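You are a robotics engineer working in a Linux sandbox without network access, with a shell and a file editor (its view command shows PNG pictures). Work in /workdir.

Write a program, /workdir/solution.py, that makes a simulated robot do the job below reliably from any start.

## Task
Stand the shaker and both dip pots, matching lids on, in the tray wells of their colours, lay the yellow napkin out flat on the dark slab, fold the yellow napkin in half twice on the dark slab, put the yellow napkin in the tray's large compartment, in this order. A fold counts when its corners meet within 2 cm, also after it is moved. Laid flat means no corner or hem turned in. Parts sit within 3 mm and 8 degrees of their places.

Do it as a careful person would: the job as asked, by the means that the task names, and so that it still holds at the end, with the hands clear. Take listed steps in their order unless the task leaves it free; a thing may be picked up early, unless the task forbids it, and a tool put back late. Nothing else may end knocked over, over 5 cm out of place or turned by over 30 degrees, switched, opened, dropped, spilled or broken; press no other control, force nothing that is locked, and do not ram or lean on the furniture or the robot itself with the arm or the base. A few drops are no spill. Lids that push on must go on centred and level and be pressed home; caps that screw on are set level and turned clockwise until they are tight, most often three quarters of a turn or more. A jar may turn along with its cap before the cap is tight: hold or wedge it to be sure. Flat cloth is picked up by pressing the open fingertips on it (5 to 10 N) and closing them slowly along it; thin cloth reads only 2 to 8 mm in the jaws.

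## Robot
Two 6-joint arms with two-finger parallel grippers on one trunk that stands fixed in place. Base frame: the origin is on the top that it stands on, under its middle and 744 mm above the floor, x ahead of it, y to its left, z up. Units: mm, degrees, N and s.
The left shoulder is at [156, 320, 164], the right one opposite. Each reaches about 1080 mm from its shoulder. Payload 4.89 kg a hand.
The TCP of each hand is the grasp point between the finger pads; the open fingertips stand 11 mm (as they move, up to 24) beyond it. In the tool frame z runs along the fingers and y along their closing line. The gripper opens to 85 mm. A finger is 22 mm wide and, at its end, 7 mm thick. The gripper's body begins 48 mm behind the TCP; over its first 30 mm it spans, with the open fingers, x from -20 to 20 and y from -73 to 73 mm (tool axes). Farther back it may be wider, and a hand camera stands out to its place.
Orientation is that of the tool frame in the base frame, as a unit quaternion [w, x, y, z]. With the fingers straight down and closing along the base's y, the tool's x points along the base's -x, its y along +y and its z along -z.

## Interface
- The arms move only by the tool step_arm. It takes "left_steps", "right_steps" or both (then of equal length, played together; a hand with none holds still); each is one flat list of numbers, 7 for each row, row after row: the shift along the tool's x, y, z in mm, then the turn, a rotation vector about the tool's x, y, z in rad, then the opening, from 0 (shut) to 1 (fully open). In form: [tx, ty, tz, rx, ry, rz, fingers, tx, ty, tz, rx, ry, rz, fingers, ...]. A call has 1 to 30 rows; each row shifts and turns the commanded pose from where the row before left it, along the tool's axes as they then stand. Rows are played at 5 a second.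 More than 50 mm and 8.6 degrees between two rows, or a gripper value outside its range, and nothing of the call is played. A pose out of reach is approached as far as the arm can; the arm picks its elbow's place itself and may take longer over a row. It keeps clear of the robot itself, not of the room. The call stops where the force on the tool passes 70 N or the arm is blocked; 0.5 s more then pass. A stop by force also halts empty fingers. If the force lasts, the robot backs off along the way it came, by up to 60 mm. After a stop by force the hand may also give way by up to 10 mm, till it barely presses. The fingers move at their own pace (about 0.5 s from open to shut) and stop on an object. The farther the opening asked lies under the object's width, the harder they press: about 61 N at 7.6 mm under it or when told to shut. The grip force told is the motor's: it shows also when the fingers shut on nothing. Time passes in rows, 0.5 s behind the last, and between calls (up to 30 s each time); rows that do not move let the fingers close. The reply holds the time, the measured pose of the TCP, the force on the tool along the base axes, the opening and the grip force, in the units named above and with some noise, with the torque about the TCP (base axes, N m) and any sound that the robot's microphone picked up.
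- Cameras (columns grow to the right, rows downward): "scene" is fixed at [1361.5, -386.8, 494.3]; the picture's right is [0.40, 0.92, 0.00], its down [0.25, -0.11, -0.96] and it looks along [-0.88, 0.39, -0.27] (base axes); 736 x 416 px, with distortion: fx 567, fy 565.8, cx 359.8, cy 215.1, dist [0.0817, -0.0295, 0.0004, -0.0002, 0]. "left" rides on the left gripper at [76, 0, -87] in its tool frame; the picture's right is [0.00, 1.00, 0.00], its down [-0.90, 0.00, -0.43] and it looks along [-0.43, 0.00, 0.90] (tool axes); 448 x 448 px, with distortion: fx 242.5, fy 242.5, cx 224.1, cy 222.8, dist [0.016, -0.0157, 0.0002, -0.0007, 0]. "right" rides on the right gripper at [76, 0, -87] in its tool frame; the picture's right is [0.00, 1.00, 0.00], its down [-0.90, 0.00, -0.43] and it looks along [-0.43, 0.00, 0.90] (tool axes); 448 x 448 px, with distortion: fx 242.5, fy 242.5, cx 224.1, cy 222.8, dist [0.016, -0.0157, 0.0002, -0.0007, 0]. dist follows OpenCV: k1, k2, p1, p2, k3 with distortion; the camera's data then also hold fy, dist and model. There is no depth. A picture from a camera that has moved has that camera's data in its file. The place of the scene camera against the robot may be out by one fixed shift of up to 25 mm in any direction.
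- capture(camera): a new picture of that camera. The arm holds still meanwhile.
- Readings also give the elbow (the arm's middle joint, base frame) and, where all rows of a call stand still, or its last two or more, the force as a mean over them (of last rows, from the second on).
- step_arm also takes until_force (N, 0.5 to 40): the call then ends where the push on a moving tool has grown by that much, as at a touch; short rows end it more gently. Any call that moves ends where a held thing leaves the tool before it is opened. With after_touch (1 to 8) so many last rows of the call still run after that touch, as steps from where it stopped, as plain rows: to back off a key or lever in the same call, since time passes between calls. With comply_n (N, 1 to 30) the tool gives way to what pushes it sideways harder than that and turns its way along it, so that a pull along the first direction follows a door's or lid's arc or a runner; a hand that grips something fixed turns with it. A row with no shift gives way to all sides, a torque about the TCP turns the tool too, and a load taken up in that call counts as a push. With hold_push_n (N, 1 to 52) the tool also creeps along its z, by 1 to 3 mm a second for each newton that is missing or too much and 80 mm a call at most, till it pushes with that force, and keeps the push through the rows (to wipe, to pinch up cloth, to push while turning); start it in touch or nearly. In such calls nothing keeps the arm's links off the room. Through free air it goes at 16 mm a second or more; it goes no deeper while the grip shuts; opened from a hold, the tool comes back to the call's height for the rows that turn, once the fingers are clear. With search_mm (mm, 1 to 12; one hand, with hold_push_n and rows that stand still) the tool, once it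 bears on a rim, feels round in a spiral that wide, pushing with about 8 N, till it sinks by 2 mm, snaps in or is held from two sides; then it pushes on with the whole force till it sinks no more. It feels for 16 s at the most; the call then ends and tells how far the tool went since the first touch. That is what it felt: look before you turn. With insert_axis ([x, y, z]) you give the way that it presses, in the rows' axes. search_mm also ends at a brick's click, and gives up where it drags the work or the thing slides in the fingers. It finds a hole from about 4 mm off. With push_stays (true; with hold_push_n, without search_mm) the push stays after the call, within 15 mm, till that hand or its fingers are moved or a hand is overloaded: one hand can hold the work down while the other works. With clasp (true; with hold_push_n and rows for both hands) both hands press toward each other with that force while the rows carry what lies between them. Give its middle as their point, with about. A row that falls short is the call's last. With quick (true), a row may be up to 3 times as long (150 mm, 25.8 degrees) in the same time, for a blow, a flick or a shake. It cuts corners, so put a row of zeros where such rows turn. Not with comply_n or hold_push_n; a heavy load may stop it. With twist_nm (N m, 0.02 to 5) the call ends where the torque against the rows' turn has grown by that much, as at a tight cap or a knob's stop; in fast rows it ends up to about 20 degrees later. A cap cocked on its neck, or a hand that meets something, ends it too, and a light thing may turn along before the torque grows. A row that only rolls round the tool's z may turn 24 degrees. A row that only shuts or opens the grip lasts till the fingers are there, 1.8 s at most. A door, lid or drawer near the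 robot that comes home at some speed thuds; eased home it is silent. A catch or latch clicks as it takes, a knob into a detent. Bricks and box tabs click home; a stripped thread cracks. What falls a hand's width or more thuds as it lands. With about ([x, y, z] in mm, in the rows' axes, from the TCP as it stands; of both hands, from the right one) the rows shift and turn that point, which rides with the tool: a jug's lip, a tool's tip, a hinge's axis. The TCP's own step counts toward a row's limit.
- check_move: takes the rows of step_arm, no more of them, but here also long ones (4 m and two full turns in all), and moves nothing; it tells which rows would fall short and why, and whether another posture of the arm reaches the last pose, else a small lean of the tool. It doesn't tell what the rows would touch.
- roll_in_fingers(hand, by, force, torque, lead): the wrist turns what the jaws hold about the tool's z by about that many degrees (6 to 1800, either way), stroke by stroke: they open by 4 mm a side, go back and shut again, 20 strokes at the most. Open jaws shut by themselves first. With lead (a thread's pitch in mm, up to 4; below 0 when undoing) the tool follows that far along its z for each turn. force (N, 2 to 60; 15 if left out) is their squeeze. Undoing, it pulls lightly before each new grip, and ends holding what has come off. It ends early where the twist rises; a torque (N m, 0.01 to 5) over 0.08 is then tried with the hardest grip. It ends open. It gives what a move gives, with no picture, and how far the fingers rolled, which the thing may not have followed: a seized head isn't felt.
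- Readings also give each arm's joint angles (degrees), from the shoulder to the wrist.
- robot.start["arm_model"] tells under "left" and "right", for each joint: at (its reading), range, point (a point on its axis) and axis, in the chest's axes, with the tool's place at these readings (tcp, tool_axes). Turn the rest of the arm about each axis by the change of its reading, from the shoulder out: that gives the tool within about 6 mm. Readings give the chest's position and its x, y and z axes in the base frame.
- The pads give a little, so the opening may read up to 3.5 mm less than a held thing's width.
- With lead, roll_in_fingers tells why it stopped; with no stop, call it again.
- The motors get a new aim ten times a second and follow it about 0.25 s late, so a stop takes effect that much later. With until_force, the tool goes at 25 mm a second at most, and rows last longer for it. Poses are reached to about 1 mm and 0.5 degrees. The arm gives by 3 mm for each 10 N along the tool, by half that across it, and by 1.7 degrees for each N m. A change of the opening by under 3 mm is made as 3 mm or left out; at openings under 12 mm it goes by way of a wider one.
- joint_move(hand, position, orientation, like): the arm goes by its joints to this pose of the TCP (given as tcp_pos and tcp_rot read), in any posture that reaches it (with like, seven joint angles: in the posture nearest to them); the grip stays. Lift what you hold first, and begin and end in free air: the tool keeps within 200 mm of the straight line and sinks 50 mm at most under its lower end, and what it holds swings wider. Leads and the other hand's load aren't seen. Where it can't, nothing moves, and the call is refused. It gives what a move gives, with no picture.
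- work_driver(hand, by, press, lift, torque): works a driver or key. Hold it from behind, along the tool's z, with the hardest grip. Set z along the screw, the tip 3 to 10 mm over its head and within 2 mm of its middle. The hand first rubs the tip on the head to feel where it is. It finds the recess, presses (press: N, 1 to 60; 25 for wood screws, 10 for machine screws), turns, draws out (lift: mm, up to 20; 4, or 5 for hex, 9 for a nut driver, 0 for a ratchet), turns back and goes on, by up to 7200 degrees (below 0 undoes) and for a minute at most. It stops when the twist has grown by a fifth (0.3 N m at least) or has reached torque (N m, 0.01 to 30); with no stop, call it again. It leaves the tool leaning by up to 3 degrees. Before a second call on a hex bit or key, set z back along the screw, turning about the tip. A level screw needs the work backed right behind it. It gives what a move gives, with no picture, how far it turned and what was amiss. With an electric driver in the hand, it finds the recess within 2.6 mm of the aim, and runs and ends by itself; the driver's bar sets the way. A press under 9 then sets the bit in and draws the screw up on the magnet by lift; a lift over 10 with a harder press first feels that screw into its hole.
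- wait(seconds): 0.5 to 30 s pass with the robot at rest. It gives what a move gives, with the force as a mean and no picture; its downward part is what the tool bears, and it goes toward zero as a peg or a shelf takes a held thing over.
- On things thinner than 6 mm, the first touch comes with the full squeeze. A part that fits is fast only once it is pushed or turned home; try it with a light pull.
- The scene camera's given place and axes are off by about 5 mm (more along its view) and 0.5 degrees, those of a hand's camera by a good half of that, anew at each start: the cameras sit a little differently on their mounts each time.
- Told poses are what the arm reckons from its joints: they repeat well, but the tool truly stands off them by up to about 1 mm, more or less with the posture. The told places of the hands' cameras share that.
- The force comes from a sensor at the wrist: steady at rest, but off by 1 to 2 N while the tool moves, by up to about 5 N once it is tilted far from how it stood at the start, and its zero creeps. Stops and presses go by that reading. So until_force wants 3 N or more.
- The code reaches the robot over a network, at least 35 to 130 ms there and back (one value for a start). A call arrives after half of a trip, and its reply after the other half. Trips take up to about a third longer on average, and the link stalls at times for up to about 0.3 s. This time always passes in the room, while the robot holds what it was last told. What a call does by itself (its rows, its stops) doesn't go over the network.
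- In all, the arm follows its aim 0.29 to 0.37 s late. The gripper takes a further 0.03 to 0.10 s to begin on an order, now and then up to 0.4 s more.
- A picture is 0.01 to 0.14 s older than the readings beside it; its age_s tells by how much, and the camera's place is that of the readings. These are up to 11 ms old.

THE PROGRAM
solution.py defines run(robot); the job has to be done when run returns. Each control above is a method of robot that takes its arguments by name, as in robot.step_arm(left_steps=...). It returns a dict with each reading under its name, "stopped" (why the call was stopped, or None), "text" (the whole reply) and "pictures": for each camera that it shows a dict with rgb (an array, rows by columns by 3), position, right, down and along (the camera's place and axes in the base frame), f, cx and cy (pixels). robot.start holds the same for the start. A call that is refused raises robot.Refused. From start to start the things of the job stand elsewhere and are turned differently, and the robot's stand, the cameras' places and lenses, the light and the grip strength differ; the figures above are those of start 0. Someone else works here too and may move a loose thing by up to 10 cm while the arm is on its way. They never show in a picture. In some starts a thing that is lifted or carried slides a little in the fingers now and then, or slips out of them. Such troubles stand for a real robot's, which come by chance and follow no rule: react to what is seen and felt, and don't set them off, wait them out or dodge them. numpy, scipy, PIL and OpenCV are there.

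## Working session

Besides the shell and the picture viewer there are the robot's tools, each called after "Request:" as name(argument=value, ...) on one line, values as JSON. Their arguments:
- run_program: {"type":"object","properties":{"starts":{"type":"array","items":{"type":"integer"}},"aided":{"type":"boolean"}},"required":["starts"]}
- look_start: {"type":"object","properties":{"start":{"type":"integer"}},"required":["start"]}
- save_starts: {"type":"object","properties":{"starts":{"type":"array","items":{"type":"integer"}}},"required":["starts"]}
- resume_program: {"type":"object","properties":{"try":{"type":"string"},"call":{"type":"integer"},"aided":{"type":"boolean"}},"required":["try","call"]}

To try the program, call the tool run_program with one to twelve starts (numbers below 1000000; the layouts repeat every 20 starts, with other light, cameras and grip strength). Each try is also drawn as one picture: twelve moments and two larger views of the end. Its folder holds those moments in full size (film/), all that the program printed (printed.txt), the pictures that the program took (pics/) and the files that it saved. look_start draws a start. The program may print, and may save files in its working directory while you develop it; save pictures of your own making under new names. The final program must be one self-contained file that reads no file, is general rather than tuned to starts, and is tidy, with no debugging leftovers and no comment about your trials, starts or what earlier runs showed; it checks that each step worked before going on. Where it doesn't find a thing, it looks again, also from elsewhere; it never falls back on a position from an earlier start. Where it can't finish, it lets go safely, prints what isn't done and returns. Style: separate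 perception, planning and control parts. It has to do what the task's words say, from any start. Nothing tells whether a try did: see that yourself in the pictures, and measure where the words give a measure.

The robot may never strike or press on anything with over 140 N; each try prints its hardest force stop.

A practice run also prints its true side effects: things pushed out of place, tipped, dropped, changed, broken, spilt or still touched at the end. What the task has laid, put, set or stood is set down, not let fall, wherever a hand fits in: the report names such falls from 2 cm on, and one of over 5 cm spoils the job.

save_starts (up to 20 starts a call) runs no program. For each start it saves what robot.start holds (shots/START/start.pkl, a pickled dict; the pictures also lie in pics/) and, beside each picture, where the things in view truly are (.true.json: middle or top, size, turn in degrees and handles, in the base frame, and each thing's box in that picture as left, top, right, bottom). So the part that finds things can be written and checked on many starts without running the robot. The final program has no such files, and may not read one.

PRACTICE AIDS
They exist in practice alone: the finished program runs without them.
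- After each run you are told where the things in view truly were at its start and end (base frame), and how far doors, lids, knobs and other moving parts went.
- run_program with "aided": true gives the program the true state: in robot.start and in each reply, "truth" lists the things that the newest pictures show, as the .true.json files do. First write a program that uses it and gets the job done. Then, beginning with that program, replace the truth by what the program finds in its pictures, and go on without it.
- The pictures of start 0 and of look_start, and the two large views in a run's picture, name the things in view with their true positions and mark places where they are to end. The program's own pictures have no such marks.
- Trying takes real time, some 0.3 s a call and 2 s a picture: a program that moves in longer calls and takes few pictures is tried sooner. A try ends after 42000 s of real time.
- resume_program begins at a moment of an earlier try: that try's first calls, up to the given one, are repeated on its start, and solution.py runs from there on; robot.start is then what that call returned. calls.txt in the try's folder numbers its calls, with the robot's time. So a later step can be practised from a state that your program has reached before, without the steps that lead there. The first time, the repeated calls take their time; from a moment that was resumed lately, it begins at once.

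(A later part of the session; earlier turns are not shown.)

```bash
cd /workdir && cat src/70_folding.py && cat dev/w.py dev/e42.py
```

```text
# ======================================================================================
# The job: the napkin
# ======================================================================================

class Folding:
    """Lays the napkin out flat, folds it twice and puts it into the tray."""

    CRUMPLED, FLAT, HALVED, QUARTERED, STOWED = range(5)
    STEPS = ("laid out flat", "folded once", "folded twice", "in the tray")
    MOVES, WAYS = 30, 5

    def __init__(self, eyes):
        self.eyes, self.arms, self.site = eyes, eyes.arms, eyes.site
        self.draping = Draping(eyes.arms)
        self.stage, self.missed = self.CRUMPLED, False
        self.side, self.widest = 1.54 * self.site.slab.half, 0.0
        self.place, self.reach = self.site.slab.centre, 225
        self.creases, self.tip, self.flattenings = [], 0.0, 0

    def run(self):
        """Returns the steps that are not done."""
        for moves_left in range(self.MOVES, -1, -1):
            try:
                napkin = self.inspect()
                if self.stage == self.STOWED or not moves_left:
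                    break
                self.advance(napkin)
            except Trouble as trouble:
                print("napkin: %s" % trouble)
                self.arms.let_go()
        return self.STEPS[self.stage:]

    def inspect(self):
        """Sees how far the napkin has got. A step back is believed only after a second look."""
        for wider in (1.0, 1.2):
            napkin = self.eyes.see_napkin(self.place, wider * self.reach)
            if self.judge(napkin) >= self.stage:
                break
        self.stage = self.judge(napkin)
        self.creases = [*self.creases, self.site.slab.yaw][:np.clip(self.stage - self.FLAT, 0, 2)]
        return napkin

    def judge(self, napkin):
        _, _, *sides = napkin.box(0)
        short, long = np.sort(sides) / self.side
        neat = napkin.area > 0.885 * np.prod(sides) and short > 0.46
        if short > 0.9 and (neat if self.stage >= self.FLAT else napkin.is_flat(max(self.flattenings / 3, 1)) and self.site.slab.beyond(napkin.outline).max() < 12):
            return self.FLAT
        if self.stage >= self.FLAT and neat and short < 0.55 and long > 0.92:
            return self.HALVED
        if self.stage >= self.HALVED and neat and long < 0.56:
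            return self.STOWED if self.site.tray.compartment.beyond(napkin.outline).max() < 4 else self.QUARTERED
        return self.CRUMPLED

    def sheets(self, napkin):
        """The napkin's rectangle, for each side by which it can be scooped up next."""
        if self.stage == self.FLAT:
            return [Sheet(*napkin.box(self.site.slab.yaw))]
        if self.stage == self.HALVED:
            return [Sheet(*napkin.box(self.creases[0] - 90 * side), 1, side) for side in (1, -1)]
        return [Sheet(*napkin.box(self.creases[0] + 180), 2, np.sign(wrap(self.creases[0] - self.creases[-1])))]

    def moves(self, napkin):
        """The moves that would bring the napkin on, the best first; None for each that can't be made."""
        planner, slab, compartment = ClothPlanner(self.eyes.planner), self.site.slab, self.site.tray.compartment
        outside = planner.part_at_brink(napkin, self.side)
        if self.stage == self.CRUMPLED:
            step, sheets = planner.flattening, [Sheet(*hem) for hem in napkin.hems(slab.yaw, self.side)]
            ready = [outside] if outside.width > 0.75 * self.side else []
        else:
            step, sheets = planner.stowing if self.stage == self.QUARTERED else planner.folding, self.sheets(napkin)
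            ready = filter(planner.sticks_out, sheets)
        if not self.missed:
            yield from map(step, ready)
        if outside.width > 0.4 * self.side:
            yield planner.drawing(napkin, napkin.centre - 55 * heading(slab.yaw))
        if self.stage == self.QUARTERED and compartment.beyond(napkin.centre) < 0:
            yield planner.drawing(napkin, compartment.centre)
        else:
            yield planner.sliding(sheets, step)
        if self.stage == self.CRUMPLED and napkin.area > min(1.04 * self.widest, 0.7 * self.side ** 2):
            yield planner.spreading(napkin, self.side)
            if span(napkin.centre, slab.centre) > 45:
                yield planner.drawing(napkin, slab.centre)
        yield planner.trailing(napkin, self.side, self.tip)

    def advance(self, napkin):
        """Makes the next move, by the first way that the arms can go."""
        for _ in range(self.WAYS):
            move = first(self.moves(napkin))
            if move is None:
                break
            try:
                self.missed = not self.draping.run(move, self.note)
            except NoWay:
                continue
            if isinstance(move, Trail):
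                self.widest, self.tip = 0.0, self.tip + 90 * self.missed
            elif isinstance(move, Spread):
                self.widest = max(self.widest, napkin.area)
            return
        raise Trouble("the arms don't reach it")

    def note(self, move):
        """Keeps track of where the napkin lies after a move, which ways its creases face, and where its loosest tip is."""
        self.place = move.lay.centre
        if isinstance(move, Slide):
            self.creases = [crease + wrap(move.lay.yaw - move.grasp.yaw) for crease in self.creases]
        elif isinstance(move, Turnover):
            self.creases = [*self.creases, self.site.slab.yaw]
        elif isinstance(move, Stow):
            self.creases = [move.lay.yaw + 180 + np.sign(move.grasp.lean) * (crease - self.creases[0]) for crease in self.creases]
        else:
            self.creases = []
            self.flattenings += isinstance(move, Flatten)
        self.tip = bearing(-heading(self.creases).sum(-1)) if self.creases else move.lay.yaw + 180
        self.reach = (225, 200, 140)[len(self.creases)]
import json
MOCK='MOCK' in os.environ
def record(**k):
    with open('rec.jsonl','a') as f: f.write(json.dumps(k,default=lambda a:np.round(a,1).tolist())+'\n')
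def corners(robot):
    if MOCK: return np.array(robot.truth['dark slab']['top'])+[[160,-160,0],[160,160,0],[-160,160,0],[-160,-160,0.]]
    return np.array(robot.truth['yellow napkin']['own_corners'],float)
class Stop(Exception): pass
class LabDraping(Draping):
    def run(s,d,done):
        s.move=d; s.rec.update(kind=type(d).__name__,grasp=d.grasp._asdict(),lay=d.lay._asdict(),leans=d.leans,holds=d.holds,pinches=[],W=[]); r=Draping.run(s,d,done); s.rec['held']=r; return r
    def state(s): a=s.arms; return [(h[0],a.opening[h],a.width(h),a.squeeze(h)) for h in s.move.holds]
    def snap(s,name):
        a=s.arms
        for c in list(s.move.holds)[:1+(name=='r')]: a.picture(c); print('tag',a.robot.npic,'w%s%s'%(name,TAG(s.rec)))
        s.rec['C'+name]=corners(a.robot); s.rec['P'+name]=[a.pose(h).pos+23.7*a.pose(h).rot[:,2] for h in s.move.holds]; s.rec['F'+name]=[a.force(h) for h in s.move.holds]
    def pinch(s,g,hands,press): Draping.pinch(s,g,hands,press); s.rec['pinches'].append(s.state())
    def scoop(s,m): r=Draping.scoop(s,m); s.rec['pinches'].append(s.state()); s.snap('r'); return r
    def follow(s,st,step,**k): Draping.follow(s,st,step,**k); s.rec['W'].append(s.state())
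    def carry(s,m):
        r=Draping.carry(s,m)
        if r and m.grasp.lean: s.snap('d')
        return r
    def slide(s,m): r=Draping.slide(s,m); s.snap('d'); return r
def TAG(rec): return 'sh' if rec.get('kind')=='Flatten' else 'st' if rec.get('kind')=='Trail' else 's' if rec.get('kind')=='Spread' else ('sl','sm','a','b')[rec['stage']] if rec.get('kind')=='Slide' else ('s','f1','f2','in')[rec['stage']]
class LabFolding(Folding):
    LOOKS=11
    def __init__(s,eyes,D=LabDraping):
        Folding.__init__(s,eyes); s.r=eyes.arms.robot; s.draping=D(eyes.arms); s.draping.rec={'stage':0}; s.var={}; s.n=0
    def inspect(s):
        rec=s.draping.rec; tag=TAG(rec); was=s.stage
        if MOCK and s.n: s.eyes.see_napkin=lambda *a:s.fake(tag)
        nap=Folding.inspect(s); s.n+=1; note(s.r,tag,nap); t=s.r.truth['yellow napkin']
        record(**dict(rec,tag=tag,C1=corners(s.r),Q=nap.corners(),box=nap.box(s.site.slab.yaw),area=nap.area,open=t['lies_open'],top=t['top_z']-s.site.level,pic=s.r.npic,t=s.r.last['time'],var=s.var,side=s.side,slab=s.site.slab,brink=s.site.brink,comp=s.site.tray.compartment,creases=s.creases,outline=nap.outline[::2]),judged=s.stage)
        s.after(was,s.stage,nap); s.draping.rec={'stage':s.stage,'C0':corners(s.r)}; return nap
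    def fake(s,tag):
        l,w={'s':(160,140),'sh':(160,160),'sl':(160,140),'sm':(160,160),'f1':(80,160),'a':(160,80),'st':(100,120)}.get(tag,(80,80)); P=np.array([[l,-w],[l,w],[-l,w],[-l,-w],[l,-w]])@turn(UP,s.site.slab.yaw)[:2,:2].T+s.place[:2]
        return Napkin(np.vstack([np.linspace(a,b,int(span(a,b)),endpoint=False) for a,b in zip(P,P[1:])]))
    def after(s,was,st,nap):
        if s.n>s.LOOKS: raise Stop
        if st==s.var.get('reset') and not hasattr(s,'did'): s.did=1; s.stage=0
def prepare(robot,rigid=False):
    if MOCK:
        T=robot.truth; sl=T['dark slab']; S=np.array(sl['top'],float); site=Site(); site.level=S[2]; site.slab=Square(S,sl['yaw']+90,210); n=site.slab.axes()[:,1]; site.wall=(n,n@S+636); site.brink=233.
        tr=T['bamboo tasting tray']; sc=tr['size'][1]/322; A=turn(UP,tr['yaw']); site.tray=tray_from_wells(*[at_height(tr['centre'],S[2])+A@[k*74.5,114.4,0]*sc for k in(-1,1)],-90); return Eyes(Arms(robot,Planner(site)))
    eyes=start_eyes(robot)
    if rigid: print('left',Setting(eyes).run()); report_rigid(robot)
    else: eyes.THINGS=(); eyes.take_stock()
    return eyes
def main(robot):
    k=startno()//20%12; eyes=prepare(robot,True); F=LabFolding(eyes); F.LOOKS=14; v=F.var=dict(inset=(22,15)[k%2],press=(4.5,6.5)[k//2%2],trail=(180,180,330)[k//4])
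    ClothPlanner.FOLD_INSETS=(v['inset'],15); ClothPlanner.TRAIL=(180,v['trail'],180); Draping.SLIDING_PRESSES={1:9,2:v['press']}
    try: print('left',F.run())
    except Stop: pass
```

```bash
cd /workdir && cat src/45_drape.py src/52_draping.py
```

```text
# ======================================================================================
# Planning: cloth
# ======================================================================================

# Two hands stand `half` to either side of the middle; 0 means one hand. The fingers close along the forward
# heading, `yaw`. The middle is where they meet; open, they stand `ahead` of it. `hang` is the length of cloth
# that hangs under them once it is lifted. A hand with a forward `lean` scoops the cloth up at the table's edge;
# one without comes down on it from above.
Grasp = namedtuple("Grasp", "middle yaw half opening hang ahead lean", defaults=(0, 0))
Lay = namedtuple("Lay", "end yaw centre cost")  # where the grasp's middle and the cloth's end up; 0 is the best cost
Hold = namedtuple("Hold", "side turn tilt")  # one hand's side (1 is left), and its orientation against the heading


class Sheet(namedtuple("Sheet", "centre yaw length width folds crease", defaults=(0, 0))):
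    """The cloth as a rectangle.

    `yaw` points to the side that is to be scooped up next. The last crease lies on that side's left (1) or right (-1).
    """

    @property
    def overhang(self):
        """How far that side is to stick out over the table's edge; the fewer its layers, the sooner it droops."""
        return (25.0, 28.0, 30.0)[self.folds]

    def place(self, back, left):
        """The place so far behind that side's middle, and to its left."""
        return self.centre + (self.length / 2 - back) * heading(self.yaw) + left * heading(self.yaw + 90)


class Move(namedtuple("Move", "grasp lay leans holds worth", defaults=(None, -np.inf))):
    """One move of the cloth. Its stances are rows of x, y, z, yaw, half, forward lean and opening (0 while holding)."""

    LEANS = ((0, 35), (0, 20), (0, 0))  # the choice of forward leans at the two ends of the laying, the best first
    RELEASE, AWAY = 30, (22, 26)  # the opening that lets go, and the step forward and up that follows
    PACE = 12

    def over_grasp(self, ahead, up, opening=0.0, lean=0.0, spread=0.0):
        middle, yaw, half = self.grasp[:3]
        return [*middle + at_height(ahead * heading(yaw), up), yaw, half and half + spread, lean, opening]

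    def over_end(self, ahead, up, opening=0.0, lean=0.0):
        yaw = self.grasp.yaw + wrap(self.lay.yaw - self.grasp.yaw)
        return [*self.lay.end + at_height(ahead * heading(yaw), up), yaw, max(self.grasp.half - 1.5, 0), lean, opening]

    def beyond_brink(self, out, up, opening):
        """The stance with the lower fingertip so far out from the table's edge."""
        lean = self.grasp.lean
        return self.over_grasp(np.sign(lean) * (out - opening / 2 * heading(lean)[0]), up, opening, lean)

    def reaching(self):
        _, _, _, opening, _, ahead, lean = self.grasp
        hover = self.over_grasp(ahead + lean / 2, TRAVEL_HEIGHT + 20, opening, spread=15)
        if lean:
            under = 17 - opening * abs(heading(lean)[1])
            return [hover, *(self.beyond_brink(*place, opening) for place in ((50, 30), (45, under), (8, under)))]
        return [hover, self.over_grasp(ahead, 45, opening), self.over_grasp(ahead, 5, opening)]

    def taking(self):
        if self.grasp.lean:
            return [self.beyond_brink(8, 2, self.grasp.opening), self.beyond_brink(2, 4, 9)]
        return [self.over_grasp(0, 5, spread=-1.5), self.over_grasp(0, 25, spread=-1.5)]

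    def leaving(self):
        (ahead, up), lean = self.AWAY, self.leans[1]
        return [self.over_end(0, 8, self.RELEASE, lean), self.over_end(ahead, 8 + up, self.RELEASE, lean)]

    def patting(self):
        return []

    def rising(self):
        return [self.over_end(20, TRAVEL_HEIGHT + 20, self.RELEASE)]

    def stances(self):
        begin, end, way = self.phases()
        return np.array([*begin, *way[1:-1], *end])

    def phases(self):
        """The stances of the move's beginning, of its end, and of the way from one to the other."""
        yield [*self.reaching(), *self.taking()]
        yield [*self.laying(), *self.leaving(), *self.patting(), *self.rising()]
        yield [self.taking()[-1], *self.carrying(), self.laying()[0]]

    def cloth_room(self, site):
        return np.inf

    @staticmethod
    def poses(stances, hold):
        """A hand's poses at stances, whose heights are those of the lowest corner of a fingertip."""
        stances = np.asarray(stances)
        rots = Rotation.from_euler("ZY", stances[:, [3, 5]], degrees=True).as_matrix() @ tool_rot(hold.turn, hold.tilt)
        aside = hold.side * stances[:, 4] - 8 * np.sign(hold.turn * hold.tilt)
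        raised = 11 * abs(rots[:, 2, 0]) + (7 + stances[:, 6] / 2) * abs(rots[:, 2, 1])
        tips = stances[:, :3] + np.c_[(aside * heading(stances[:, 3] + 90)).T, raised]
        return Pose(tips - tip_reach(stances[:, 6:]) * rots[..., 2], rots)

    def stations(self, stances):
        """Stances as stations for `Arms.glide`."""
        ways = [map(Pose, *self.poses(stances, hold)) for hold in self.holds.values()]
        return [{hand: (pose, stance[6]) if stance[6] else pose for hand, pose in zip(self.holds, poses)}
                for stance, *poses in zip(stances, *ways)]


class Drape(Move):
    """The cloth is lifted till it hangs, and laid down again in a forward sweep.

    It is lifted by LIFT before it travels, and arrives with its end CRUISE above the table. That end brushes the
    table for the length BRUSH while the hands sink by DIP, and is drawn on by DRAG while the rest is laid.
    """

    LIFT, CRUISE, BRUSH, DIP, DRAG = 180, 40, 110, 24, 25

    def carrying(self):
        hang, inward = self.grasp.hang, -np.sign(self.grasp.ahead + self.grasp.lean)
        lifted = self.over_grasp(inward * min(self.LIFT, hang) / 2, self.LIFT, spread=-1.5)
        return np.linspace(lifted, np.add(self.laying()[0], [0, 0, self.CRUISE - 20, 0, 0, 0, 0]), 9)

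    def laying(self):
        hang, (early, late) = self.grasp.hang, self.leans
        run = hang - self.DIP + self.DRAG + self.BRUSH
        return [self.over_end(-run - 10, hang + 20, lean=early), self.over_end(-run, hang + 2, lean=early),
                *np.linspace(self.over_end(self.BRUSH - run, hang - self.DIP, lean=early), self.over_end(-25, 23, lean=late), 3),
                self.over_end(0, 8, lean=late)]

    def cloth_room(self, site):
        """The room that the hanging cloth leaves to things on its way."""
        things = joined(TRUNK, site.obstacles(), None if isinstance(self, Stow) else site.tray_rims())
        stances = np.array([*self.carrying()[2:], *self.laying()])
        width = max(self.grasp.half + 22, 85) * np.c_[heading(stances[:, 3] + 90).T, np.zeros(len(stances))]
        drop = np.minimum(stances[:, 2:3] - self.lay.end[2], self.grasp.hang) * UP
        strips = [(stances[:, :3] + t * width, stances[:, :3] + t * width - drop, 6) for t in np.linspace(-1, 1, 9)]
        return gap(capsules(strips), things).min()


class Spread(Drape):
    LIFT, CRUISE, BRUSH, DIP, DRAG = 80, 60, 60, 30, 0
    LEANS, AWAY, PACE = ((0, -25), (0, 0), (20, 0), (-20, -20)), (30, 2), 20


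class Flatten(Spread):
    LEANS, AWAY = ((0, 30), (0, 15), (0, 0), (-20, -10)), (36, 8)


class Trail(Spread):
    LIFT, CRUISE, DRAG = 400, 90, 50


class Stow(Drape):
    LIFT, CRUISE, BRUSH, DIP, DRAG = 230, 100, 50, 24, 10
    LEANS, AWAY = ((0, 35), (0, 20), (20, 20), (0, 0)), (30, 22)


class Turnover(Move):
    """One end of the cloth is turned over onto the other, like a page."""

    LEANS, AWAY = ((0, 40), (0, 25), (0, 10), (-10, 0), (-20, -10)), (36, 8)
    RISE, ROUNDNESS = 0.82, 1.45  # the arc's height, as a share of the page's length; 1 is a triangle and 2 an ellipse

    def carrying(self):
        angles = np.linspace(0, 180, 13)[1:-1]
        back, up = heading(angles) / np.linalg.norm(heading(angles), self.ROUNDNESS, axis=0)
        start, end = np.array([self.over_grasp(0, 8), self.over_end(0, 8)])
        arc = (start + end + back[:, None] * (start - end)) / 2
        arc[:, 2] += self.RISE * self.grasp.hang * up
        arc[:, 5] = np.interp(angles, (0, 60, 120, 180), (self.grasp.lean, self.leans[0], *self.leans))
        return arc

    def laying(self):
        return [self.over_end(0, 8, lean=self.leans[1])]

    def patting(self):
        """The way down onto the hem, which the fingers have bent up, and back."""
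        return [self.over_end(12, up, 14) for up in (35, 5, 25)]


class Slide(Move):
    """The fingertips rest on the cloth and draw it over the table."""

    LEANS, PACE = ((0, 0),), 6

    def taking(self):
        return self.reaching()[-1:]

    def carrying(self):
        start, end = np.array(self.taking() + self.laying())
        swing, way = end[3] - start[3], np.linspace(start, end, 7)
        for stance, share in zip(way, np.linspace(0, 1, 7)):
            chord = share * np.sinc(share * swing / 360) / np.sinc(swing / 360) * (end - start)[:3]
            stance[:3] = start[:3] + turn(UP, (share - 1) * swing / 2) @ chord
        return way

    def laying(self):
        return [self.over_end(0, 5, self.grasp.opening)]

    def leaving(self):
        return []

    def rising(self):
        return [self.over_end(0, up, self.grasp.opening) for up in (15, 45, TRAVEL_HEIGHT + 20)]


class ClothPlanner:
    """Chooses where the napkin is gripped and laid, and with which hands in which postures."""

    ENOUGH = 16.0
    HEM_DEPTH, TIP_OPENING = 36.5, 38.0
    SCOOP_LEANS, HEM_INSET, FOLD_INSETS, TIP_INSET = (55, 40, 30), 22.0, (22.0, 15.0), 60.0
    SHORT, TRAIL, CORNER_INSET = (1.0, 1.0), (180, 180, 180), 55.0

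    def __init__(self, planner):
        self.planner, self.site = planner, planner.site

    def trailing(self, napkin, side, way):
        """The move that pinches up the top layer near the tip that lies some way, so that the napkin falls open."""
        ways = {way: 0.1 * abs(wrap(way - 90)) for way in range(0, 360, 45)}
        hang = np.sqrt(2) * side - self.TIP_INSET
        for place, yaw in napkin.tips(way, self.TIP_INSET):
            grasps = [Grasp(self.site.ground(place), yaw + off, 0, self.TIP_OPENING, hang) for off in (0, 180)]
            trail = self._choose(Trail, grasps, self._lays(side, 0, side / 2, ways, self._near(45)))
            if trail:
                return trail
        return None

    def spreading(self, napkin, side):
        """The move that pinches the napkin up along a stretch of hem that ends in a corner.

        It is laid down so that the other hem from that corner faces the table's front edge.
        """
        edges = [edge for edge in napkin.edges(50) if 0.4 * side < span(edge.start, edge.end) < 1.08 * side and edge.square.any()]
        for edge in sorted(edges, key=lambda edge: -span(edge.start, edge.end) - 200 * edge.square.sum()):
            along = unit(edge.end - edge.start)
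            insets = [np.interp(span(edge.start, edge.end), (200, 280), (32 if square else 13, 48)) for square in edge.square]
            ends = edge.start + insets[0] * along, edge.end - insets[1] * along
            grasp = self._edge_grasp(np.mean(ends, axis=0), bearing(along) - 90, span(*ends) / 2, self.HEM_DEPTH, side)
            ways = {way + off: 0.25 * abs(off) for way in np.array([90, -90])[edge.square] for off in range(-40, 41, 10)}
            spread = self._choose(Spread, [grasp], self._lays(side, side / 2, side / 2 - self.HEM_DEPTH, ways, self._near(45)))
            if spread:
                return spread
        return None

    def flattening(self, sheet):
        """The move that scoops the napkin up by both corners of a hem and lays it out, if it can with the same face up."""
        middle, side = self._on_brink(sheet.centre, sheet.yaw), sheet.length
        ways = {way + off: 0.3 * abs(off) + 0.05 * abs(way - 180) for way in (0, 90, 180, 270) for off in (0, 5, -5)}
        lays = self._lays(side, side, side / 2 - sheet.overhang, ways, self._near(12))
        return first(self._choose(Flatten, self._scoops(middle, face, sheet.width / 2 - self.HEM_INSET, side - sheet.overhang), lays)
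                     for face in (1, -1))

    def folding(self, sheet):
        """The move that turns the side that sticks out over onto the opposite one."""
        hinge = self.site.ground(sheet.centre)
        middle, ahead = self._on_brink(hinge, sheet.yaw), at_height(heading(sheet.yaw), 0)
        grasps = self._scoops(middle, -1, sheet.width / 2 - self.FOLD_INSETS[sheet.folds], span(middle, hinge))
        lay = Lay(2 * hinge - middle + self.SHORT[sheet.folds] * ahead, 2 * sheet.yaw - grasps[0].yaw, hinge - sheet.length / 4 * ahead, 0)
        return self._choose(Turnover, grasps, [lay])

    def stowing(self, sheet):
        """The move that takes the folded napkin by its four hems and lays it in the tray.

        It is held nearer to the loose corners than to the crease, which is stiffer, so that neither side flops over.
        """
        (centre, yaw, _), hang = self.site.tray.compartment, sheet.length - sheet.overhang
        aside = sheet.crease * (self.CORNER_INSET - sheet.width / 2)
        middle = self._on_brink(sheet.place(0, aside), sheet.yaw)
        return self._choose_among(Stow, [
            (grasp, Lay(centre + turn(UP, way) @ [hang - sheet.length / 2, face * aside, 0], way, centre, 0))
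            for face in (1, -1) for grasp in self._scoops(middle, face, 0, hang) for way in yaw + np.arange(0, 360, 90)])

    def part_at_brink(self, napkin, side):
        """The sheet behind the stretch of cloth that lies across the table's front edge; its width may be 0."""
        yaw = self.site.slab.yaw
        place = self._on_brink(napkin.centre, yaw)[:2] + 3 * heading(yaw)
        right, left = napkin.chord(place, heading(yaw + 90))
        return Sheet(place + (left + right) / 2 * heading(yaw + 90), yaw, side, left - right)

    def sticks_out(self, sheet):
        """Whether a sheet's side sticks out over the table's front edge as far as a scoop needs."""
        slab = self.site.slab
        ends = np.array([sheet.place(sheet.overhang, share * sheet.width) for share in (-0.4, 0.4)])
        return abs((ends - slab.centre[:2]) @ heading(slab.yaw) - self.site.brink).max() < 12

    def sliding(self, sheets, then):
        """The move that slides the cloth till the side of one of some sheets sticks out. `then` plans the move to follow."""
        return self._choose_among(Slide, [option for sheet in sheets for option in self._slides(sheet, then)])

    def drawing(self, napkin, goal):
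        """The move by which one hand draws the napkin, as it lies, till its middle is on a place."""
        way = goal[:2] - napkin.centre
        place = self.site.ground(napkin.centre + max(napkin.chord(napkin.centre, unit(way))[1] - 55, 0) * unit(way))
        grasp = Grasp(place, bearing(way) + 90, 0, 64, 0)
        return self._choose(Slide, [grasp], [Lay(place + at_height(way, 0), grasp.yaw, self.site.ground(goal), 0)])

    def _slides(self, sheet, then):
        """The (grasp, lay) pairs that bring a sheet to the table's edge. While it turns, it should trail behind its crease."""
        slab, grasp = self.site.slab, self._press(sheet)
        swing = wrap(slab.yaw - sheet.yaw)
        offset = turn(UP, swing) @ at_height(grasp.middle[:2] - sheet.centre, 0)
        drawn = (grasp.middle - offset - slab.centre) @ slab.axes()[:, 1] + sheet.crease * sheet.length * abs(swing) / self.TRAIL[sheet.folds]
        for aside in (-140, -100, -75, -50, -25, 0, 25, 50, 75, 100, 140):
            goal = self._at_brink(sheet, drawn + aside)
            following = abs(swing) < 135 and abs(drawn + aside) + sheet.width / 2 < slab.half and then(goal)
            if following:
                centre, pushed = at_height(goal.centre, self.site.level), max(-sheet.crease * aside, 0)
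                yield grasp, Lay(centre + offset, grasp.yaw + swing, centre, 0.15 * abs(aside) + 0.3 * pushed - following.worth)

    def _press(self, sheet):
        """Where fingertips rest to slide a sheet: behind its hem, or on its crease, where the layers can't shift."""
        back, crease = sheet.overhang + 22, sheet.crease * (sheet.width / 2 - 8 - 6 * sheet.folds)
        place, yaw, half, opening = ((sheet.place(back, 0), 0, sheet.width / 2 - 30, 10),
                                     (sheet.place(sheet.length / 2, crease), 90 * sheet.crease, sheet.length / 2 - back, 10),
                                     (sheet.place(back + 26, crease), 0, 0, 64))[sheet.folds]
        return Grasp(self.site.ground(place), sheet.yaw + yaw, half, opening, 0)

    def _at_brink(self, sheet, left):
        """A sheet as it lies with its side sticking out, so far to the left of the slab's middle."""
        slab = self.site.slab
        centre = slab.centre + slab.axes() @ [self.site.brink + sheet.overhang - sheet.length / 2, left, 0]
        return sheet._replace(centre=centre[:2], yaw=slab.yaw)

    def _scoops(self, middle, face, half, hang):
        """Grasps at the table's front edge, heading outward (face 1) or inward (-1)."""
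        return [Grasp(middle, self.site.slab.yaw + 90 - 90 * face, half, FULL_OPENING, hang, lean=face * lean) for lean in self.SCOOP_LEANS]

    def _on_brink(self, place, yaw):
        """Where the line from a place along a heading crosses the table's front edge."""
        slab = self.site.slab
        way = (self.site.brink - (place[:2] - slab.centre[:2]) @ heading(slab.yaw)) / heading(yaw - slab.yaw)[0]
        return at_height(place[:2] + way * heading(yaw), self.site.level)

    def _edge_grasp(self, place, yaw, half, depth, length):
        """One finger pins the cloth at a depth from its edge, and the other pushes the edge up to it."""
        opening = depth + 8
        return Grasp(self.site.ground(place - depth * heading(yaw)), yaw, half, opening, length - depth, ahead=opening / 2)

    @staticmethod
    def _near(best):
        """Places round one that lies so far ahead of the slab's middle, with their costs."""
        return {(best + ahead, left): 0.12 * np.hypot(ahead, left) for ahead in (0, 12, 24) for left in (0, 28, -28, 40, -40)}

    def _lays(self, depth, width, lead, ways, places):
        """Lays that leave a cloth of this size on the slab, its middle `lead` behind the hands.

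        `ways` and `places` hold headings and places in the slab's frame, with their costs.
        """
        slab, lays = self.site.slab, []
        corners = np.array(list(itertools.product((-depth / 2, depth / 2), (-width / 2, width / 2), [0])))
        for way, place in itertools.product(ways, places):
            centre, axes = slab.centre + slab.axes() @ at_height(place, 0), turn(UP, slab.yaw + way)
            if slab.beyond(centre + corners @ axes.T).max() < -4:
                lays.append(Lay(centre + lead * axes[:, 0], slab.yaw + way, centre, ways[way] + places[place]))
        return lays

    def _choose(self, kind, grasps, lays):
        return self._choose_among(kind, itertools.product(grasps, lays))

    def _choose_among(self, kind, options):
        """The best move of a kind with one of some (grasp, lay) pairs; None if there is none."""
        moves = [(lay.cost + 0.04 * abs(wrap(lay.yaw - grasp.yaw)) + 6 * rank - 0.6 * abs(grasp.lean), kind(grasp, lay, leans))
                 for (grasp, lay), (rank, leans) in itertools.product(options, enumerate(kind.LEANS))]
        best, most = None, -np.inf
        for cost, move in sorted(moves, key=lambda option: option[0]):
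            if most > self.ENOUGH - cost - 6:
                break
            for hands in (HANDS, HANDS[::-1]) if move.grasp.half else zip(HANDS):
                worths = np.inf
                for phase in move.phases():
                    worths = np.minimum(worths, self._worths(hands, tuple(map(tuple, np.round(phase, 1)))) - cost)
                    if worths.max() <= most:
                        break
                if worths.max() > most and move.cloth_room(self.site) > 0:
                    choice, most = np.unravel_index(worths.argmax(), worths.shape), worths.max()
                    best = move._replace(holds={hand: self._holds(hands, hand)[index] for hand, index in zip(hands, choice)}, worth=most)
        return best

    @staticmethod
    def _holds(hands, hand):
        """The holds that one of some hands, listed from left to right, can choose from."""
        return [Hold(len(hands) - 1 - 2 * hands.index(hand), *way) for way in itertools.product((90, -90), (0, 15, -15, 30, -30))]

    @functools.lru_cache(maxsize=9999)
    def _worths(self, hands, stances):
        """How well hands get through stances, with an axis for each hand's holds; minus infinity where they don't."""
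        openings, rooms, links, costs = np.array(stances)[:, 6], [], [], []
        for hand in hands:
            holds = self._holds(hands, hand)
            postures = arm_joints(hand, stack([Move.poses(stances, hold) for hold in holds]))
            room = self.planner.room(hand, postures, openings, things=joined(self.site.obstacles(), self.site.tray_rims())).min(-1)
            room[(abs(np.diff(postures, axis=1)) > 100).any((1, 2))] = 0
            if len(hands) == 1 and room.max() > 1:
                room[room > 1] = np.minimum(room[room > 1], self.planner.room_from_resting(hand, postures[room > 1]))
            rooms.append(room)
            links.append([arm_shape(hand, row, openings)[1] if free > 1 else None for row, free in zip(postures, room)])
            costs.append([(hold.tilt / 10) ** 2 for hold in holds])
        room = functools.reduce(np.minimum.outer, rooms)
        for a, b in np.argwhere(room > 1) if len(hands) == 2 else ():
            room[a, b] = min(room[a, b], mutual_room(links[0][a], links[1][b]).min(), stand_room(links[1][b], links[0][a]).min())
        return np.where(room > 1, np.minimum(room, self.ENOUGH), -np.inf) - functools.reduce(np.add.outer, np.array(costs))


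class Draping:
    """Plays the moves of the cloth."""

    SLIDING_PRESSES, PRESSES, HOLD = {1: 9.0, 2: 6.0}, (6.0, 8.0, 10.0), True
    GENTLE_OPENING, LEAST_WIDTH, LEAST_SQUEEZE = 2.0, 1.0, 4.0

    def __init__(self, arms):
        self.arms = arms

    def run(self, move, done):
        """Plays a whole move, and calls `done` with it once the cloth lies. Returns whether the fingers got hold of it."""
        arms, reach = self.arms, move.stations(move.reaching())
        hover, *later = move.stations(move.stances())
        arms.travel({hand: pose for hand, (pose, _) in hover.items()}, later)
        arms.move(*reach, step=25)
        held = (self.slide if isinstance(move, Slide) else self.carry)(move)
        if held:
            done(move)
            self.leave(move)
        else:
            self.follow(reach[::-1], 20)
        arms.grip({hand: FULL_OPENING for hand in move.holds})
        return held

    def carry(self, move):
        """Takes the cloth up, lets it come to rest and lays it on its place."""
        if not (self.scoop if move.grasp.lean else self.take)(move):
            return False
        way, laying = move.stations(move.carrying()), move.stations(move.laying())
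        if isinstance(move, Drape):
            self.follow(way, 30)
            self.secure(move.holds)
            way = laying[:1] * 4
        self.follow(way + laying, move.PACE)
        return True

    def slide(self, move):
        arms, way = self.arms, move.stations(move.carrying())
        arms.press(move.holds, self.SLIDING_PRESSES[len(move.holds)])
        rises = {hand: (arms.aim[hand].pos[2] - pose.pos[2]) * UP for hand, (pose, _) in way[0].items()}
        self.follow([{hand: shifted(station[hand][0], rises[hand]) for hand in rises} for station in way], move.PACE, **dict(hold_push_n=self.SLIDING_PRESSES[len(move.holds)]) if self.HOLD else {})
        return True

    def leave(self, move):
        """Lets go of the cloth, pats it down where it was held and lifts the hands."""
        if move.leaving():
            opened, aside = move.stations(move.leaving())
            self.arms.glide(opened, opened, opened)
            self.follow([aside], 10)
        if move.patting():
            self.follow(move.stations(move.patting()), 6, gradual=True)
        self.follow(move.stations(move.rising()), 25, gradual=True)

    def scoop(self, move):
        """Closes the fingers round the cloth that sticks out over the table's edge. Returns whether all hold."""
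        self.follow(move.stations(move.taking()), 5, gradual=True)
        self.arms.grip({hand: 0 for hand in move.holds})
        return not self.empty(move)

    def empty(self, move):
        return [hand for hand in move.holds if self.arms.width(hand) < self.LEAST_WIDTH]

    def take(self, drape):
        """Pinches the cloth and raises it a little; a hand that comes up empty tries again. Returns whether all hold."""
        arms, empty = self.arms, list(drape.holds)
        *_, ready, low, raised = drape.stations(drape.reaching() + drape.taking())
        for press in self.PRESSES:
            self.pinch(drape.grasp, empty, press)
            if not isinstance(drape, Trail):
                arms.grip({hand: 0 for hand in empty})
            self.follow([raised], 12)
            self.secure(drape.holds)
            empty = self.empty(drape)
            if not empty:
                return True
            arms.grip({hand: drape.grasp.opening for hand in empty})
            arms.glide({**low, **{hand: ready[hand] for hand in empty}}, step=10)
        arms.grip({hand: drape.grasp.opening for hand in drape.holds})
        return False

    def pinch(self, grasp, hands, press):
        """Presses the open fingertips on the cloth and closes them slowly along it, no harder than it takes."""
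        arms = self.arms
        arms.press(hands, press)
        self.close(grasp, hands, self.GENTLE_OPENING)
        arms.glide({hand: shifted(arms.aim[hand], (2 + arms.GIVE * press) * UP) for hand in hands})
        self.secure(hands)

    def close(self, grasp, hands, goal):
        """Closes the fingers step by step, with their tips on one level."""
        arms, start = self.arms, self.arms.opening[hands[0]]

        def closing(aim, opening):
            slide = at_height(grasp.ahead * (opening - start) / grasp.opening * heading(grasp.yaw), 0.7 * (opening < 9))
            return shifted(aim, slide - (tip_reach(opening) - tip_reach(start)) * aim.rot[:, 2]), opening

        openings = np.linspace(start, goal, int((start - goal) / 7) + 2)[1:]
        self.check(arms.play({hand: [closing(arms.aim[hand], opening) for opening in openings] for hand in hands}))

    def secure(self, hands):
        """Shuts those hands fully that don't feel the cloth."""
        loose = {hand: 0 for hand in hands if self.arms.squeeze(hand) < self.LEAST_SQUEEZE}
        if loose:
            self.arms.grip(loose)

    def follow(self, stations, step, **how):
        """Goes through stations, and goes on if a hand falters or the cloth leaves it; any other stop is trouble."""
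        for tries_left in (4, 3, 2, 1, 0):
            stopped = self.arms.glide(*stations, step=step, **how)
            if not (stopped == Arms.FELL_SHORT and tries_left or self.check(stopped)):
                return
            distances = [sum(np.linalg.norm(pose_of(to).pos - self.arms.aim[hand].pos) for hand, to in station.items())
                         for station in stations]
            stations = stations[-max(np.argmin(distances[::-1]), 1):]

    @staticmethod
    def check(stopped):
        """Returns whether a call ended because cloth left a hand; any other stop is trouble."""
        if stopped and "left the tool" not in stopped:
            raise Trouble("a move with the napkin " + stopped)
        return bool(stopped)
```

```bash
cd /workdir && cat src/00_head.py src/50_control.py src/55_eyes.py
```

```text
"""Set a tasting tray: shaker and lidded dip pots into their wells, then the napkin, laid flat and folded twice.

Units are mm, degrees and N; places are in the robot's base frame. The parts of this file:
geometry, perception (pictures -> places), planning (places -> poses and paths),
control (paths -> robot calls) and the job itself.
"""
import functools
import itertools
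import re
from collections import namedtuple

import cv2
import numpy as np
from scipy import ndimage, optimize
from scipy.spatial.transform import Rotation

HANDS = ("left", "right")
OTHER = {"left": "right", "right": "left"}
UP = np.array([0.0, 0.0, 1.0])
FULL_OPENING = 85.0


class Trouble(Exception):
    """A step did not work out."""


class NoWay(Trouble):
    """An arm has no clear way to a pose."""


# ======================================================================================
# Geometry
# ======================================================================================

Pose = namedtuple("Pose", "pos rot")
Capsules = namedtuple("Capsules", "starts ends radii")


def first(findings):
    """The first finding that isn't None, else None."""
    return next((finding for finding in findings if finding is not None), None)


def unit(v):
    v = np.asarray(v, float)
    return v / (np.linalg.norm(v, axis=-1, keepdims=True) + 1e-12)


def dot(a, b):
    return (a * b).sum(-1)


def span(a, b):
    """Level distance between two places."""
    return float(np.hypot(a[0] - b[0], a[1] - b[1]))


def at_height(xy, z):
    return np.array([xy[0], xy[1], z], float)


def heading(degrees):
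    return np.array([np.cos(np.radians(degrees)), np.sin(np.radians(degrees))])


def bearing(v):
    return float(np.degrees(np.arctan2(v[1], v[0])))


def left_of(v):
    return np.array([-v[1], v[0]])


def wrap(degrees, period=360.0):
    return (degrees + period / 2) % period - period / 2


def ramp(value, low, high):
    return np.clip((value - low) / (high - low), 0, 1)


def turn(axis, degrees):
    return Rotation.from_rotvec(np.radians(degrees) * unit(axis)).as_matrix()


def angle_between(rot_a, rot_b):
    return float(np.degrees(Rotation.from_matrix(rot_a.T @ rot_b).magnitude()))


def tool_rot(yaw=0.0, tilt=0.0):
    """Fingers down, closing across the heading `yaw`; `tilt` leans the hand toward that heading."""
    return turn(UP, yaw) @ np.diag([-1.0, 1.0, -1.0]) @ turn([0, 1, 0], tilt)


def leaned(rot, toward, degrees):
    """The orientation `rot` with the back of the hand leaned toward a level direction."""
    return turn([-toward[1], toward[0], 0.0], degrees) @ rot


def between(a, b, t):
    swing = Rotation.from_matrix(a.rot.T @ b.rot).as_rotvec()
    return Pose(a.pos + (b.pos - a.pos) * t, a.rot @ Rotation.from_rotvec(swing * t).as_matrix())


def shifted(pose, by):
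    return Pose(pose.pos + np.asarray(by, float), pose.rot)


def stack(poses):
    return Pose(np.array([pose.pos for pose in poses]), np.array([pose.rot for pose in poses]))


def segment_distance(a0, a1, b0, b1):
    """Shortest distance between two line segments; works on arrays of them."""
    da, db, r = a1 - a0, b1 - b0, a0 - b0
    aa, bb, ab = dot(da, da) + 1e-9, dot(db, db) + 1e-9, dot(da, db)
    ar, br = dot(da, r), dot(db, r)
    s = np.clip((ab * br - ar * bb) / (aa * bb - ab * ab + 1e-9), 0, 1)
    t = np.clip((ab * s + br) / bb, 0, 1)
    s = np.clip((ab * t - ar) / aa, 0, 1)
    return np.linalg.norm(r + da * s[..., None] - db * t[..., None], axis=-1)


def capsules(items):
    """Capsules from a list of (end, end, radius); the ends may be arrays of places."""
    starts, ends, radii = zip(*items)
    return Capsules(np.stack(starts, -2).astype(float), np.stack(ends, -2).astype(float), np.array(radii, float))


def part(shapes, which):
    return Capsules(shapes.starts[..., which, :], shapes.ends[..., which, :], shapes.radii[which])


def joined(*shapes):
    return Capsules(*(np.concatenate(field) for field in zip(*filter(None, shapes))))


def gap(a, b):
    """Smallest gap between two sets of capsules."""
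    distances = segment_distance(a.starts[..., :, None, :], a.ends[..., :, None, :],
                                 b.starts[..., None, :, :], b.ends[..., None, :, :])
    return (distances - a.radii[:, None] - b.radii).min((-2, -1))


def tip_reach(opening):
    """How far the fingertips stand beyond the TCP at an opening."""
    return np.interp(opening, [0, 12, 30, 43.3, 55.4, 68.5, 85.3], [23.7, 23.9, 23.3, 22, 19.7, 16.3, 10.5])


# ======================================================================================
# Control
# ======================================================================================

def pose_of(stop):
    """A hand's part of a station is a pose, or a pose with an opening."""
    return stop if isinstance(stop, Pose) else stop[0]


class Arms:
    """Turns poses in the base frame into the robot's relative steps, and keeps its latest readings."""

    MAX_ROWS = 30
    GIVE = 0.22  # mm by which a hand on cloth yields to each newton
    FELL_SHORT = "fell short"

    def __init__(self, robot, planner):
        self.robot = robot
        self.planner = planner
        self.readings = robot.start
        self.aim = {hand: self.pose(hand) for hand in HANDS}
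        self.opening = {hand: 0.0 if self.readings[hand + "_grip_force"] > 5 else min(self.width(hand), FULL_OPENING)
                        for hand in HANDS}

    def pose(self, hand):
        w, x, y, z = self.readings[hand + "_tcp_rot"]
        return Pose(np.array(self.readings[hand + "_tcp_pos"], float), Rotation.from_quat([x, y, z, w]).as_matrix())

    def width(self, hand):
        return float(self.readings[hand + "_width"])

    def squeeze(self, hand):
        return float(self.readings[hand + "_grip_force"])

    def force(self, hand):
        return np.array(self.readings[hand + "_ft_force"], float)

    def joints(self, hand):
        reckoned = arm_joints(hand, self.aim[hand])
        return np.delete(self.readings[hand + "_joint angles"], 2) if np.isnan(reckoned).any() else reckoned

    def wait(self, seconds=0.5):
        self.readings = self.robot.wait(seconds=seconds)

    def picture(self, camera):
        return self.robot.capture(camera=camera)["pictures"][camera]

    def _rows(self, hand, path):
        rows, last = [], self.aim[hand]
        for pose, opening in path:
            rows += [*(last.rot.T @ (pose.pos - last.pos)), *Rotation.from_matrix(last.rot.T @ pose.rot).as_rotvec(),
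                     np.clip(opening / FULL_OPENING, 0, 1)]
            last = pose
        return [float(value) for value in rows]

    def _rebase(self, hands, trust):
        for hand in hands:
            self.aim[hand] = between(self.aim[hand], self.pose(hand), trust)

    def _astray(self, hand):
        pose, aim = self.pose(hand), self.aim[hand]
        slack = 0.5 * np.linalg.norm(self.force(hand))
        return np.linalg.norm(pose.pos - aim.pos) > 7 + slack or angle_between(pose.rot, aim.rot) > 3 + slack / 2

    def play(self, paths, **options):
        """Plays one (pose, opening) a row for each hand. Returns why it stopped early, or None."""
        for start in range(0, len(next(iter(paths.values()))), self.MAX_ROWS):
            parts = {hand: path[start:start + self.MAX_ROWS] for hand, path in paths.items()}
            steps = {hand + "_steps": self._rows(hand, part) for hand, part in parts.items()}
            self.readings = self.robot.step_arm(**steps, **options)
            stopped = self.readings["stopped"]
            for hand, part in parts.items():
                self.aim[hand], self.opening[hand] = part[-1]
            if not stopped and not options and any(map(self._astray, parts)):
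                self.wait()
                stopped = self.FELL_SHORT if any(map(self._astray, parts)) else None
            if stopped or options:
                self._rebase(parts, 1.0)
            if stopped:
                return stopped
        return None

    def glide(self, *stations, step=45.0, gradual=False, **options):
        """Straight moves through stations, each {hand: pose} or {hand: (pose, opening)}, at `step` mm a row.

        The fingers take a new opening at once, or `gradual`ly along the way.
        """
        now = {hand: (self.aim[hand], self.opening[hand]) for station in stations for hand in station}
        paths = {hand: [] for hand in now}
        for station in stations:
            goal = {**now, **{hand: (to, now[hand][1]) if isinstance(to, Pose) else to for hand, to in station.items()}}
            rows = int(np.ceil(max(max(np.linalg.norm(goal[hand][0].pos - now[hand][0].pos) / step,
                                       angle_between(goal[hand][0].rot, now[hand][0].rot) / 8.0, 1) for hand in now)))
            for hand in now:
                (start, was), (end, opening) = now[hand], goal[hand]
                paths[hand] += [(between(start, end, share), opening + gradual * (1 - share) * (was - opening))
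                                for share in np.linspace(0, 1, rows + 1)[1:]]
            now = goal
        return self.play(paths, **options)

    def move(self, *stations, **how):
        """A glide through free air, where a stop is trouble."""
        stopped = self.glide(*stations, **how)
        if stopped:
            raise (NoWay if stopped == self.FELL_SHORT else Trouble)("a move " + stopped)
        self._rebase(stations[-1], 0.5)

    def grip(self, openings):
        return self.play({hand: [(self.aim[hand], opening)] * 2 for hand, opening in openings.items()})

    def touch(self, hand, depth, force=3.0, step=3.0):
        """Goes straight down till the tool meets something. Returns whether it did."""
        return bool(self.glide({hand: shifted(self.aim[hand], -depth * UP)}, step=step, until_force=force))

    def press(self, hands, force):
        """Lowers hands from just over the table till each bears on it with this force, or a little more."""
        self.wait()
        free = {hand: self.force(hand)[2] for hand in hands}
        for _ in range(14):
            missing = {hand: force - self.force(hand)[2] + free[hand] for hand in hands}
            downs = {hand: 0 if -4 < lack < 1 else 1.5 if lack > force - 0.5 else self.GIVE * lack for hand, lack in missing.items()}
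            if not any(downs.values()):
                return
            self.play({hand: [(shifted(self.aim[hand], -down * UP), self.opening[hand])] * 3 for hand, down in downs.items()})

    def bearing_point(self, hand, height):
        """Presses down lightly and backs off; the change in the load tells where, at a height, the tool bears."""
        start, loads = self.aim[hand], []
        for rise in (-1.5, 2.5):
            self.play({hand: [(shifted(start, rise * UP), self.opening[hand])] * 4})
            loads.append(np.append(self.force(hand), self.readings[hand + "_wrist_torque"]))
        force, torque = np.split(loads[0] - loads[1], 2)
        lever = (height - start.pos[2]) * force[:2] + left_of(torque)
        return at_height(start.pos[:2] + lever / max(force[2], 1.0), height)

    def rise(self, *hands):
        """Lifts hands straight up to the height for travel."""
        top = self.planner.site.level + TRAVEL_HEIGHT + 30
        low = {hand: shifted(self.aim[hand], (top - self.aim[hand].pos[2]) * UP)
               for hand in hands if self.aim[hand].pos[2] < top - 20}
        if low:
            self.glide(low)

    def let_go(self):
        """Sets down whatever the hands still hold, opens them and lifts them clear."""
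        for hand in HANDS:
            if self.width(hand) > max(self.opening[hand] + 3, 8):
                self.touch(hand, self.aim[hand].pos[2] - self.planner.site.level - 20, force=5, step=5)
        pinching = {hand: shifted(aim, (self.planner.site.level + 40 - aim.pos[2]) * UP)
                    for hand, aim in self.aim.items() if self.width(hand) < 8}
        if pinching:
            self.glide(pinching, step=5, until_force=5)
        self.grip({hand: min(self.width(hand) + 20, FULL_OPENING) for hand in HANDS})
        self.rise(*HANDS)
        self.grip({hand: FULL_OPENING for hand in HANDS})

    def _swing(self, hand, goal):
        """Takes an arm to a posture by a clear way. Returns whether there was one."""
        if abs(goal - self.joints(hand)).max() < 0.05:
            return True
        route = self.planner.route(hand, self.joints(hand), goal, self.joints(OTHER[hand]))
        if route is None:
            return False
        fine = np.vstack([np.linspace(a, b, int(abs(b - a).max() * 3) + 2) for a, b in zip(route, route[1:])])
        poses, path = [Pose(*pose) for pose in zip(*arm_shape(hand, fine)[0])], [self.aim[hand]]
        for pose, following in zip(poses, poses[1:]):
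            if np.linalg.norm(following.pos - path[-1].pos) > 47 or angle_between(following.rot, path[-1].rot) > 7.9:
                path.append(pose)
        try:
            self.move(*[{hand: pose} for pose in path[1:] + poses[-1:] * 3], step=49)
        except NoWay:
            return False
        return True

    def make_way(self, hand, poses, cone):
        """Moves the other arm out of the way of poses that this hand is to take, and out of its camera's cone."""
        other = OTHER[hand]
        work = arm_joints(hand, stack(poses))
        work = np.vstack([np.linspace(self.joints(hand), work[0], 6), work])
        self.rise(*HANDS)
        self._swing(other, self.planner.best_rest(other, self.joints(other), work, cone))

    def travel(self, station, then=(), cone=None):
        """Takes the hands of a station to their raised poses, and makes sure that they can go on through others."""
        leader = next(iter(station))
        paths = {hand: [(to[hand], 0) if isinstance(to[hand], Pose) else to[hand] for to in then] for hand in station}
        self.make_way(leader, [station[leader], *(pose for pose, _ in paths[leader])], cone)
        for hand, pose in station.items():
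            if not self._swing(hand, arm_joints(hand, pose)):
                self._give_up(hand, pose)
        if then:
            steps = {hand + "_steps": self._rows(hand, path) for hand, path in paths.items()}
            short = re.search(r"(left|right) hand would fall short: rows? (\d+)", self.robot.check_move(**steps)["text"])
            if short:
                self._give_up(short[1], paths[short[1]][int(short[2]) - 1][0])

    def _give_up(self, hand, pose):
        self.planner.unreached[hand].append(arm_joints(hand, pose))
        raise NoWay("no clear way for the %s arm" % hand)


class Eyes:
    """Takes the hand cameras to where they are needed, and keeps the site up to date with what they show."""

    CALIBRATION_VIEWS = ((-90, 400, 17), (0, 430, 40), (90, 400, 17), (180, 330, 5))  # yaw, distance, tilt
    THINGS = (("red", "pot"), ("green", "pot"), ("red", "lid"), ("green", "lid"), ("grey", "shaker"))

    def __init__(self, arms):
        self.arms, self.planner, self.site = arms, arms.planner, arms.planner.site
        self.mounts = {hand: np.zeros(6) for hand in HANDS}
        self.whites = {hand: 1.0 for hand in HANDS}
        self.overviews = []

    def view(self, hand):
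        own, other = (arm_shape(side, self.arms.joints(side))[1] for side in (hand, OTHER[hand]))
        return View(self.arms.picture(hand), self.mounts[hand], self.whites[hand], joined(part(own, ARM), other, TRUNK))

    def aim_at(self, target, distance, hands=None, yaws=range(0, 360, 20), tilts=(17, 32, 2), sight=17):
        """Brings a camera to look at a place, from above if it can. Returns its hand, or None."""
        hands = hands or (HANDS if target[1] > 150 else HANDS[::-1])
        for tilt, hand, _ in itertools.product(tilts, hands, range(2)):
            rots = np.array([tool_rot(yaw, tilt) for yaw in yaws])
            pose = self.planner.view_pose(hand, np.asarray(target, float), distance, self.arms.joints(hand), rots, sight)
            if pose is not None:
                try:
                    self.arms.travel({hand: pose}, cone=view_cone(pose, target))
                    return hand
                except NoWay:
                    continue
        return None

    def look(self, target, distance, **how):
        """A view of a place, in a list that is empty if no camera gets there."""
        hand = self.aim_at(target, distance, **how)
        return [self.view(hand)] if hand else []

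    def _assume_wall(self, normal):
        """Till the table's end has been seen, the room is taken to end where the left arm does."""
        links = arm_shape("left", self.arms.joints("left"))[1]
        self.site.wall = normal, (np.maximum(links.starts @ normal, links.ends @ normal) + links.radii).max() + 18

    def find_bearings(self):
        """Finds the slab, and by its edges the table's height and how the cameras truly sit."""
        self._assume_wall(np.array([0.0, 1.0, 0.0]))
        slab = first(find_slab(view) for side in (-40, 140, -200) for view in self.look((320, side, 0), 520))
        if slab is None:
            raise Trouble("the dark slab isn't to be seen")
        self._assume_wall(slab.axes()[:, 1])
        pictures = [(hand, self.arms.picture(hand)) for hand in HANDS[::-1] for yaw, distance, tilt in self.CALIBRATION_VIEWS
                    if self.aim_at(slab.centre, distance, [hand], MIRROR[hand][1] * (yaw + np.arange(-40, 41, 20)), (tilt, 17))]
        self.site.slab, self.mounts = calibrate(pictures, slab)
        self.site.level = self.site.slab.centre[2]
        views = {hand: [View(picture, self.mounts[hand]) for side, picture in pictures if side == hand] for hand in HANDS}
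        self.whites = {hand: table_white(views[hand], self.site.slab) if views[hand] else 1.0 for hand in HANDS}
        self.site.brink = find_brink(views["left"] + views["right"], self.site.slab)

    def survey(self):
        """Looks over the whole table, each time from other places, and finds its end."""
        slab, self.overviews = self.site.slab, []
        for ahead, left in ((0, 430), (-200, 130), (20, -130), (-200, -350), (60, -450)):
            target = slab.centre + slab.axes() @ at_height((ahead, left) + self.planner.random.uniform(-30, 30, 2), 0)
            self.overviews += self.look(target, 500)
        self.site.wall = find_wall(self.overviews, slab) or self.site.wall

    def take_stock(self):
        """Finds the tray and all things anew, and makes sure of each from close by."""
        self.survey()
        site, grid = self.site, self.site.grid()
        pattern = site.tray or tray_from_wells(site.level * UP, at_height((2 * WELL_PITCH, 0), site.level), 90)
        guess = find_tray(self.overviews, grid, pattern, ["well", "pot", "lid"] if site.tray else ["well"])
        tray = guess and first(measure_tray(view, guess) for view in self.look(guess.wells["grey"].foot, 290))
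        if tray is None:
            raise Trouble("the tray isn't to be seen")
        site.tray, site.things = tray, {key: in_place(tray, key) for key in site.seated}
        for key in self.THINGS:
            if key not in site.seated:
                guesses = likely_things(self.overviews, grid, site.free_room(grid) < 20, *key, tray.scale)
                guesses = [guess._replace(foot=site.ground(guess.foot)) for guess in guesses] + [in_place(tray, key)]
                found = first(measure_thing(view, guess) for guess in guesses for view in self.look(guess.circle(), 270))
                if found:
                    site.things[key] = found

    def see_napkin(self, place, reach):
        """The napkin from above, which is thought to lie within a reach of a place; else it is sought farther."""
        site, views = self.site, []
        squarely = site.slab.yaw + np.add.outer((0, 90, 180, 270), (-15, 0, 15)).ravel()
        for distance, off in ((max(2.35 * reach, 280), 0), (520, 0), (520, 130), (520, 130), (520, 200)):
            target = site.ground(place[:2] + off * heading(self.planner.random.uniform(0, 360)))
            views += (self.look(target, distance, yaws=squarely, tilts=(8, 20), sight=8)
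                      or self.look(target, distance, tilts=(8, 20, 32), sight=8))
            grid = level_grid(place, 600, 1.0, site.ground(place)[2] + 3)
            napkin = views and find_napkin(views, grid, site.on_tray(grid))
            if napkin:
                return napkin
        raise Trouble("the napkin isn't to be seen")
```

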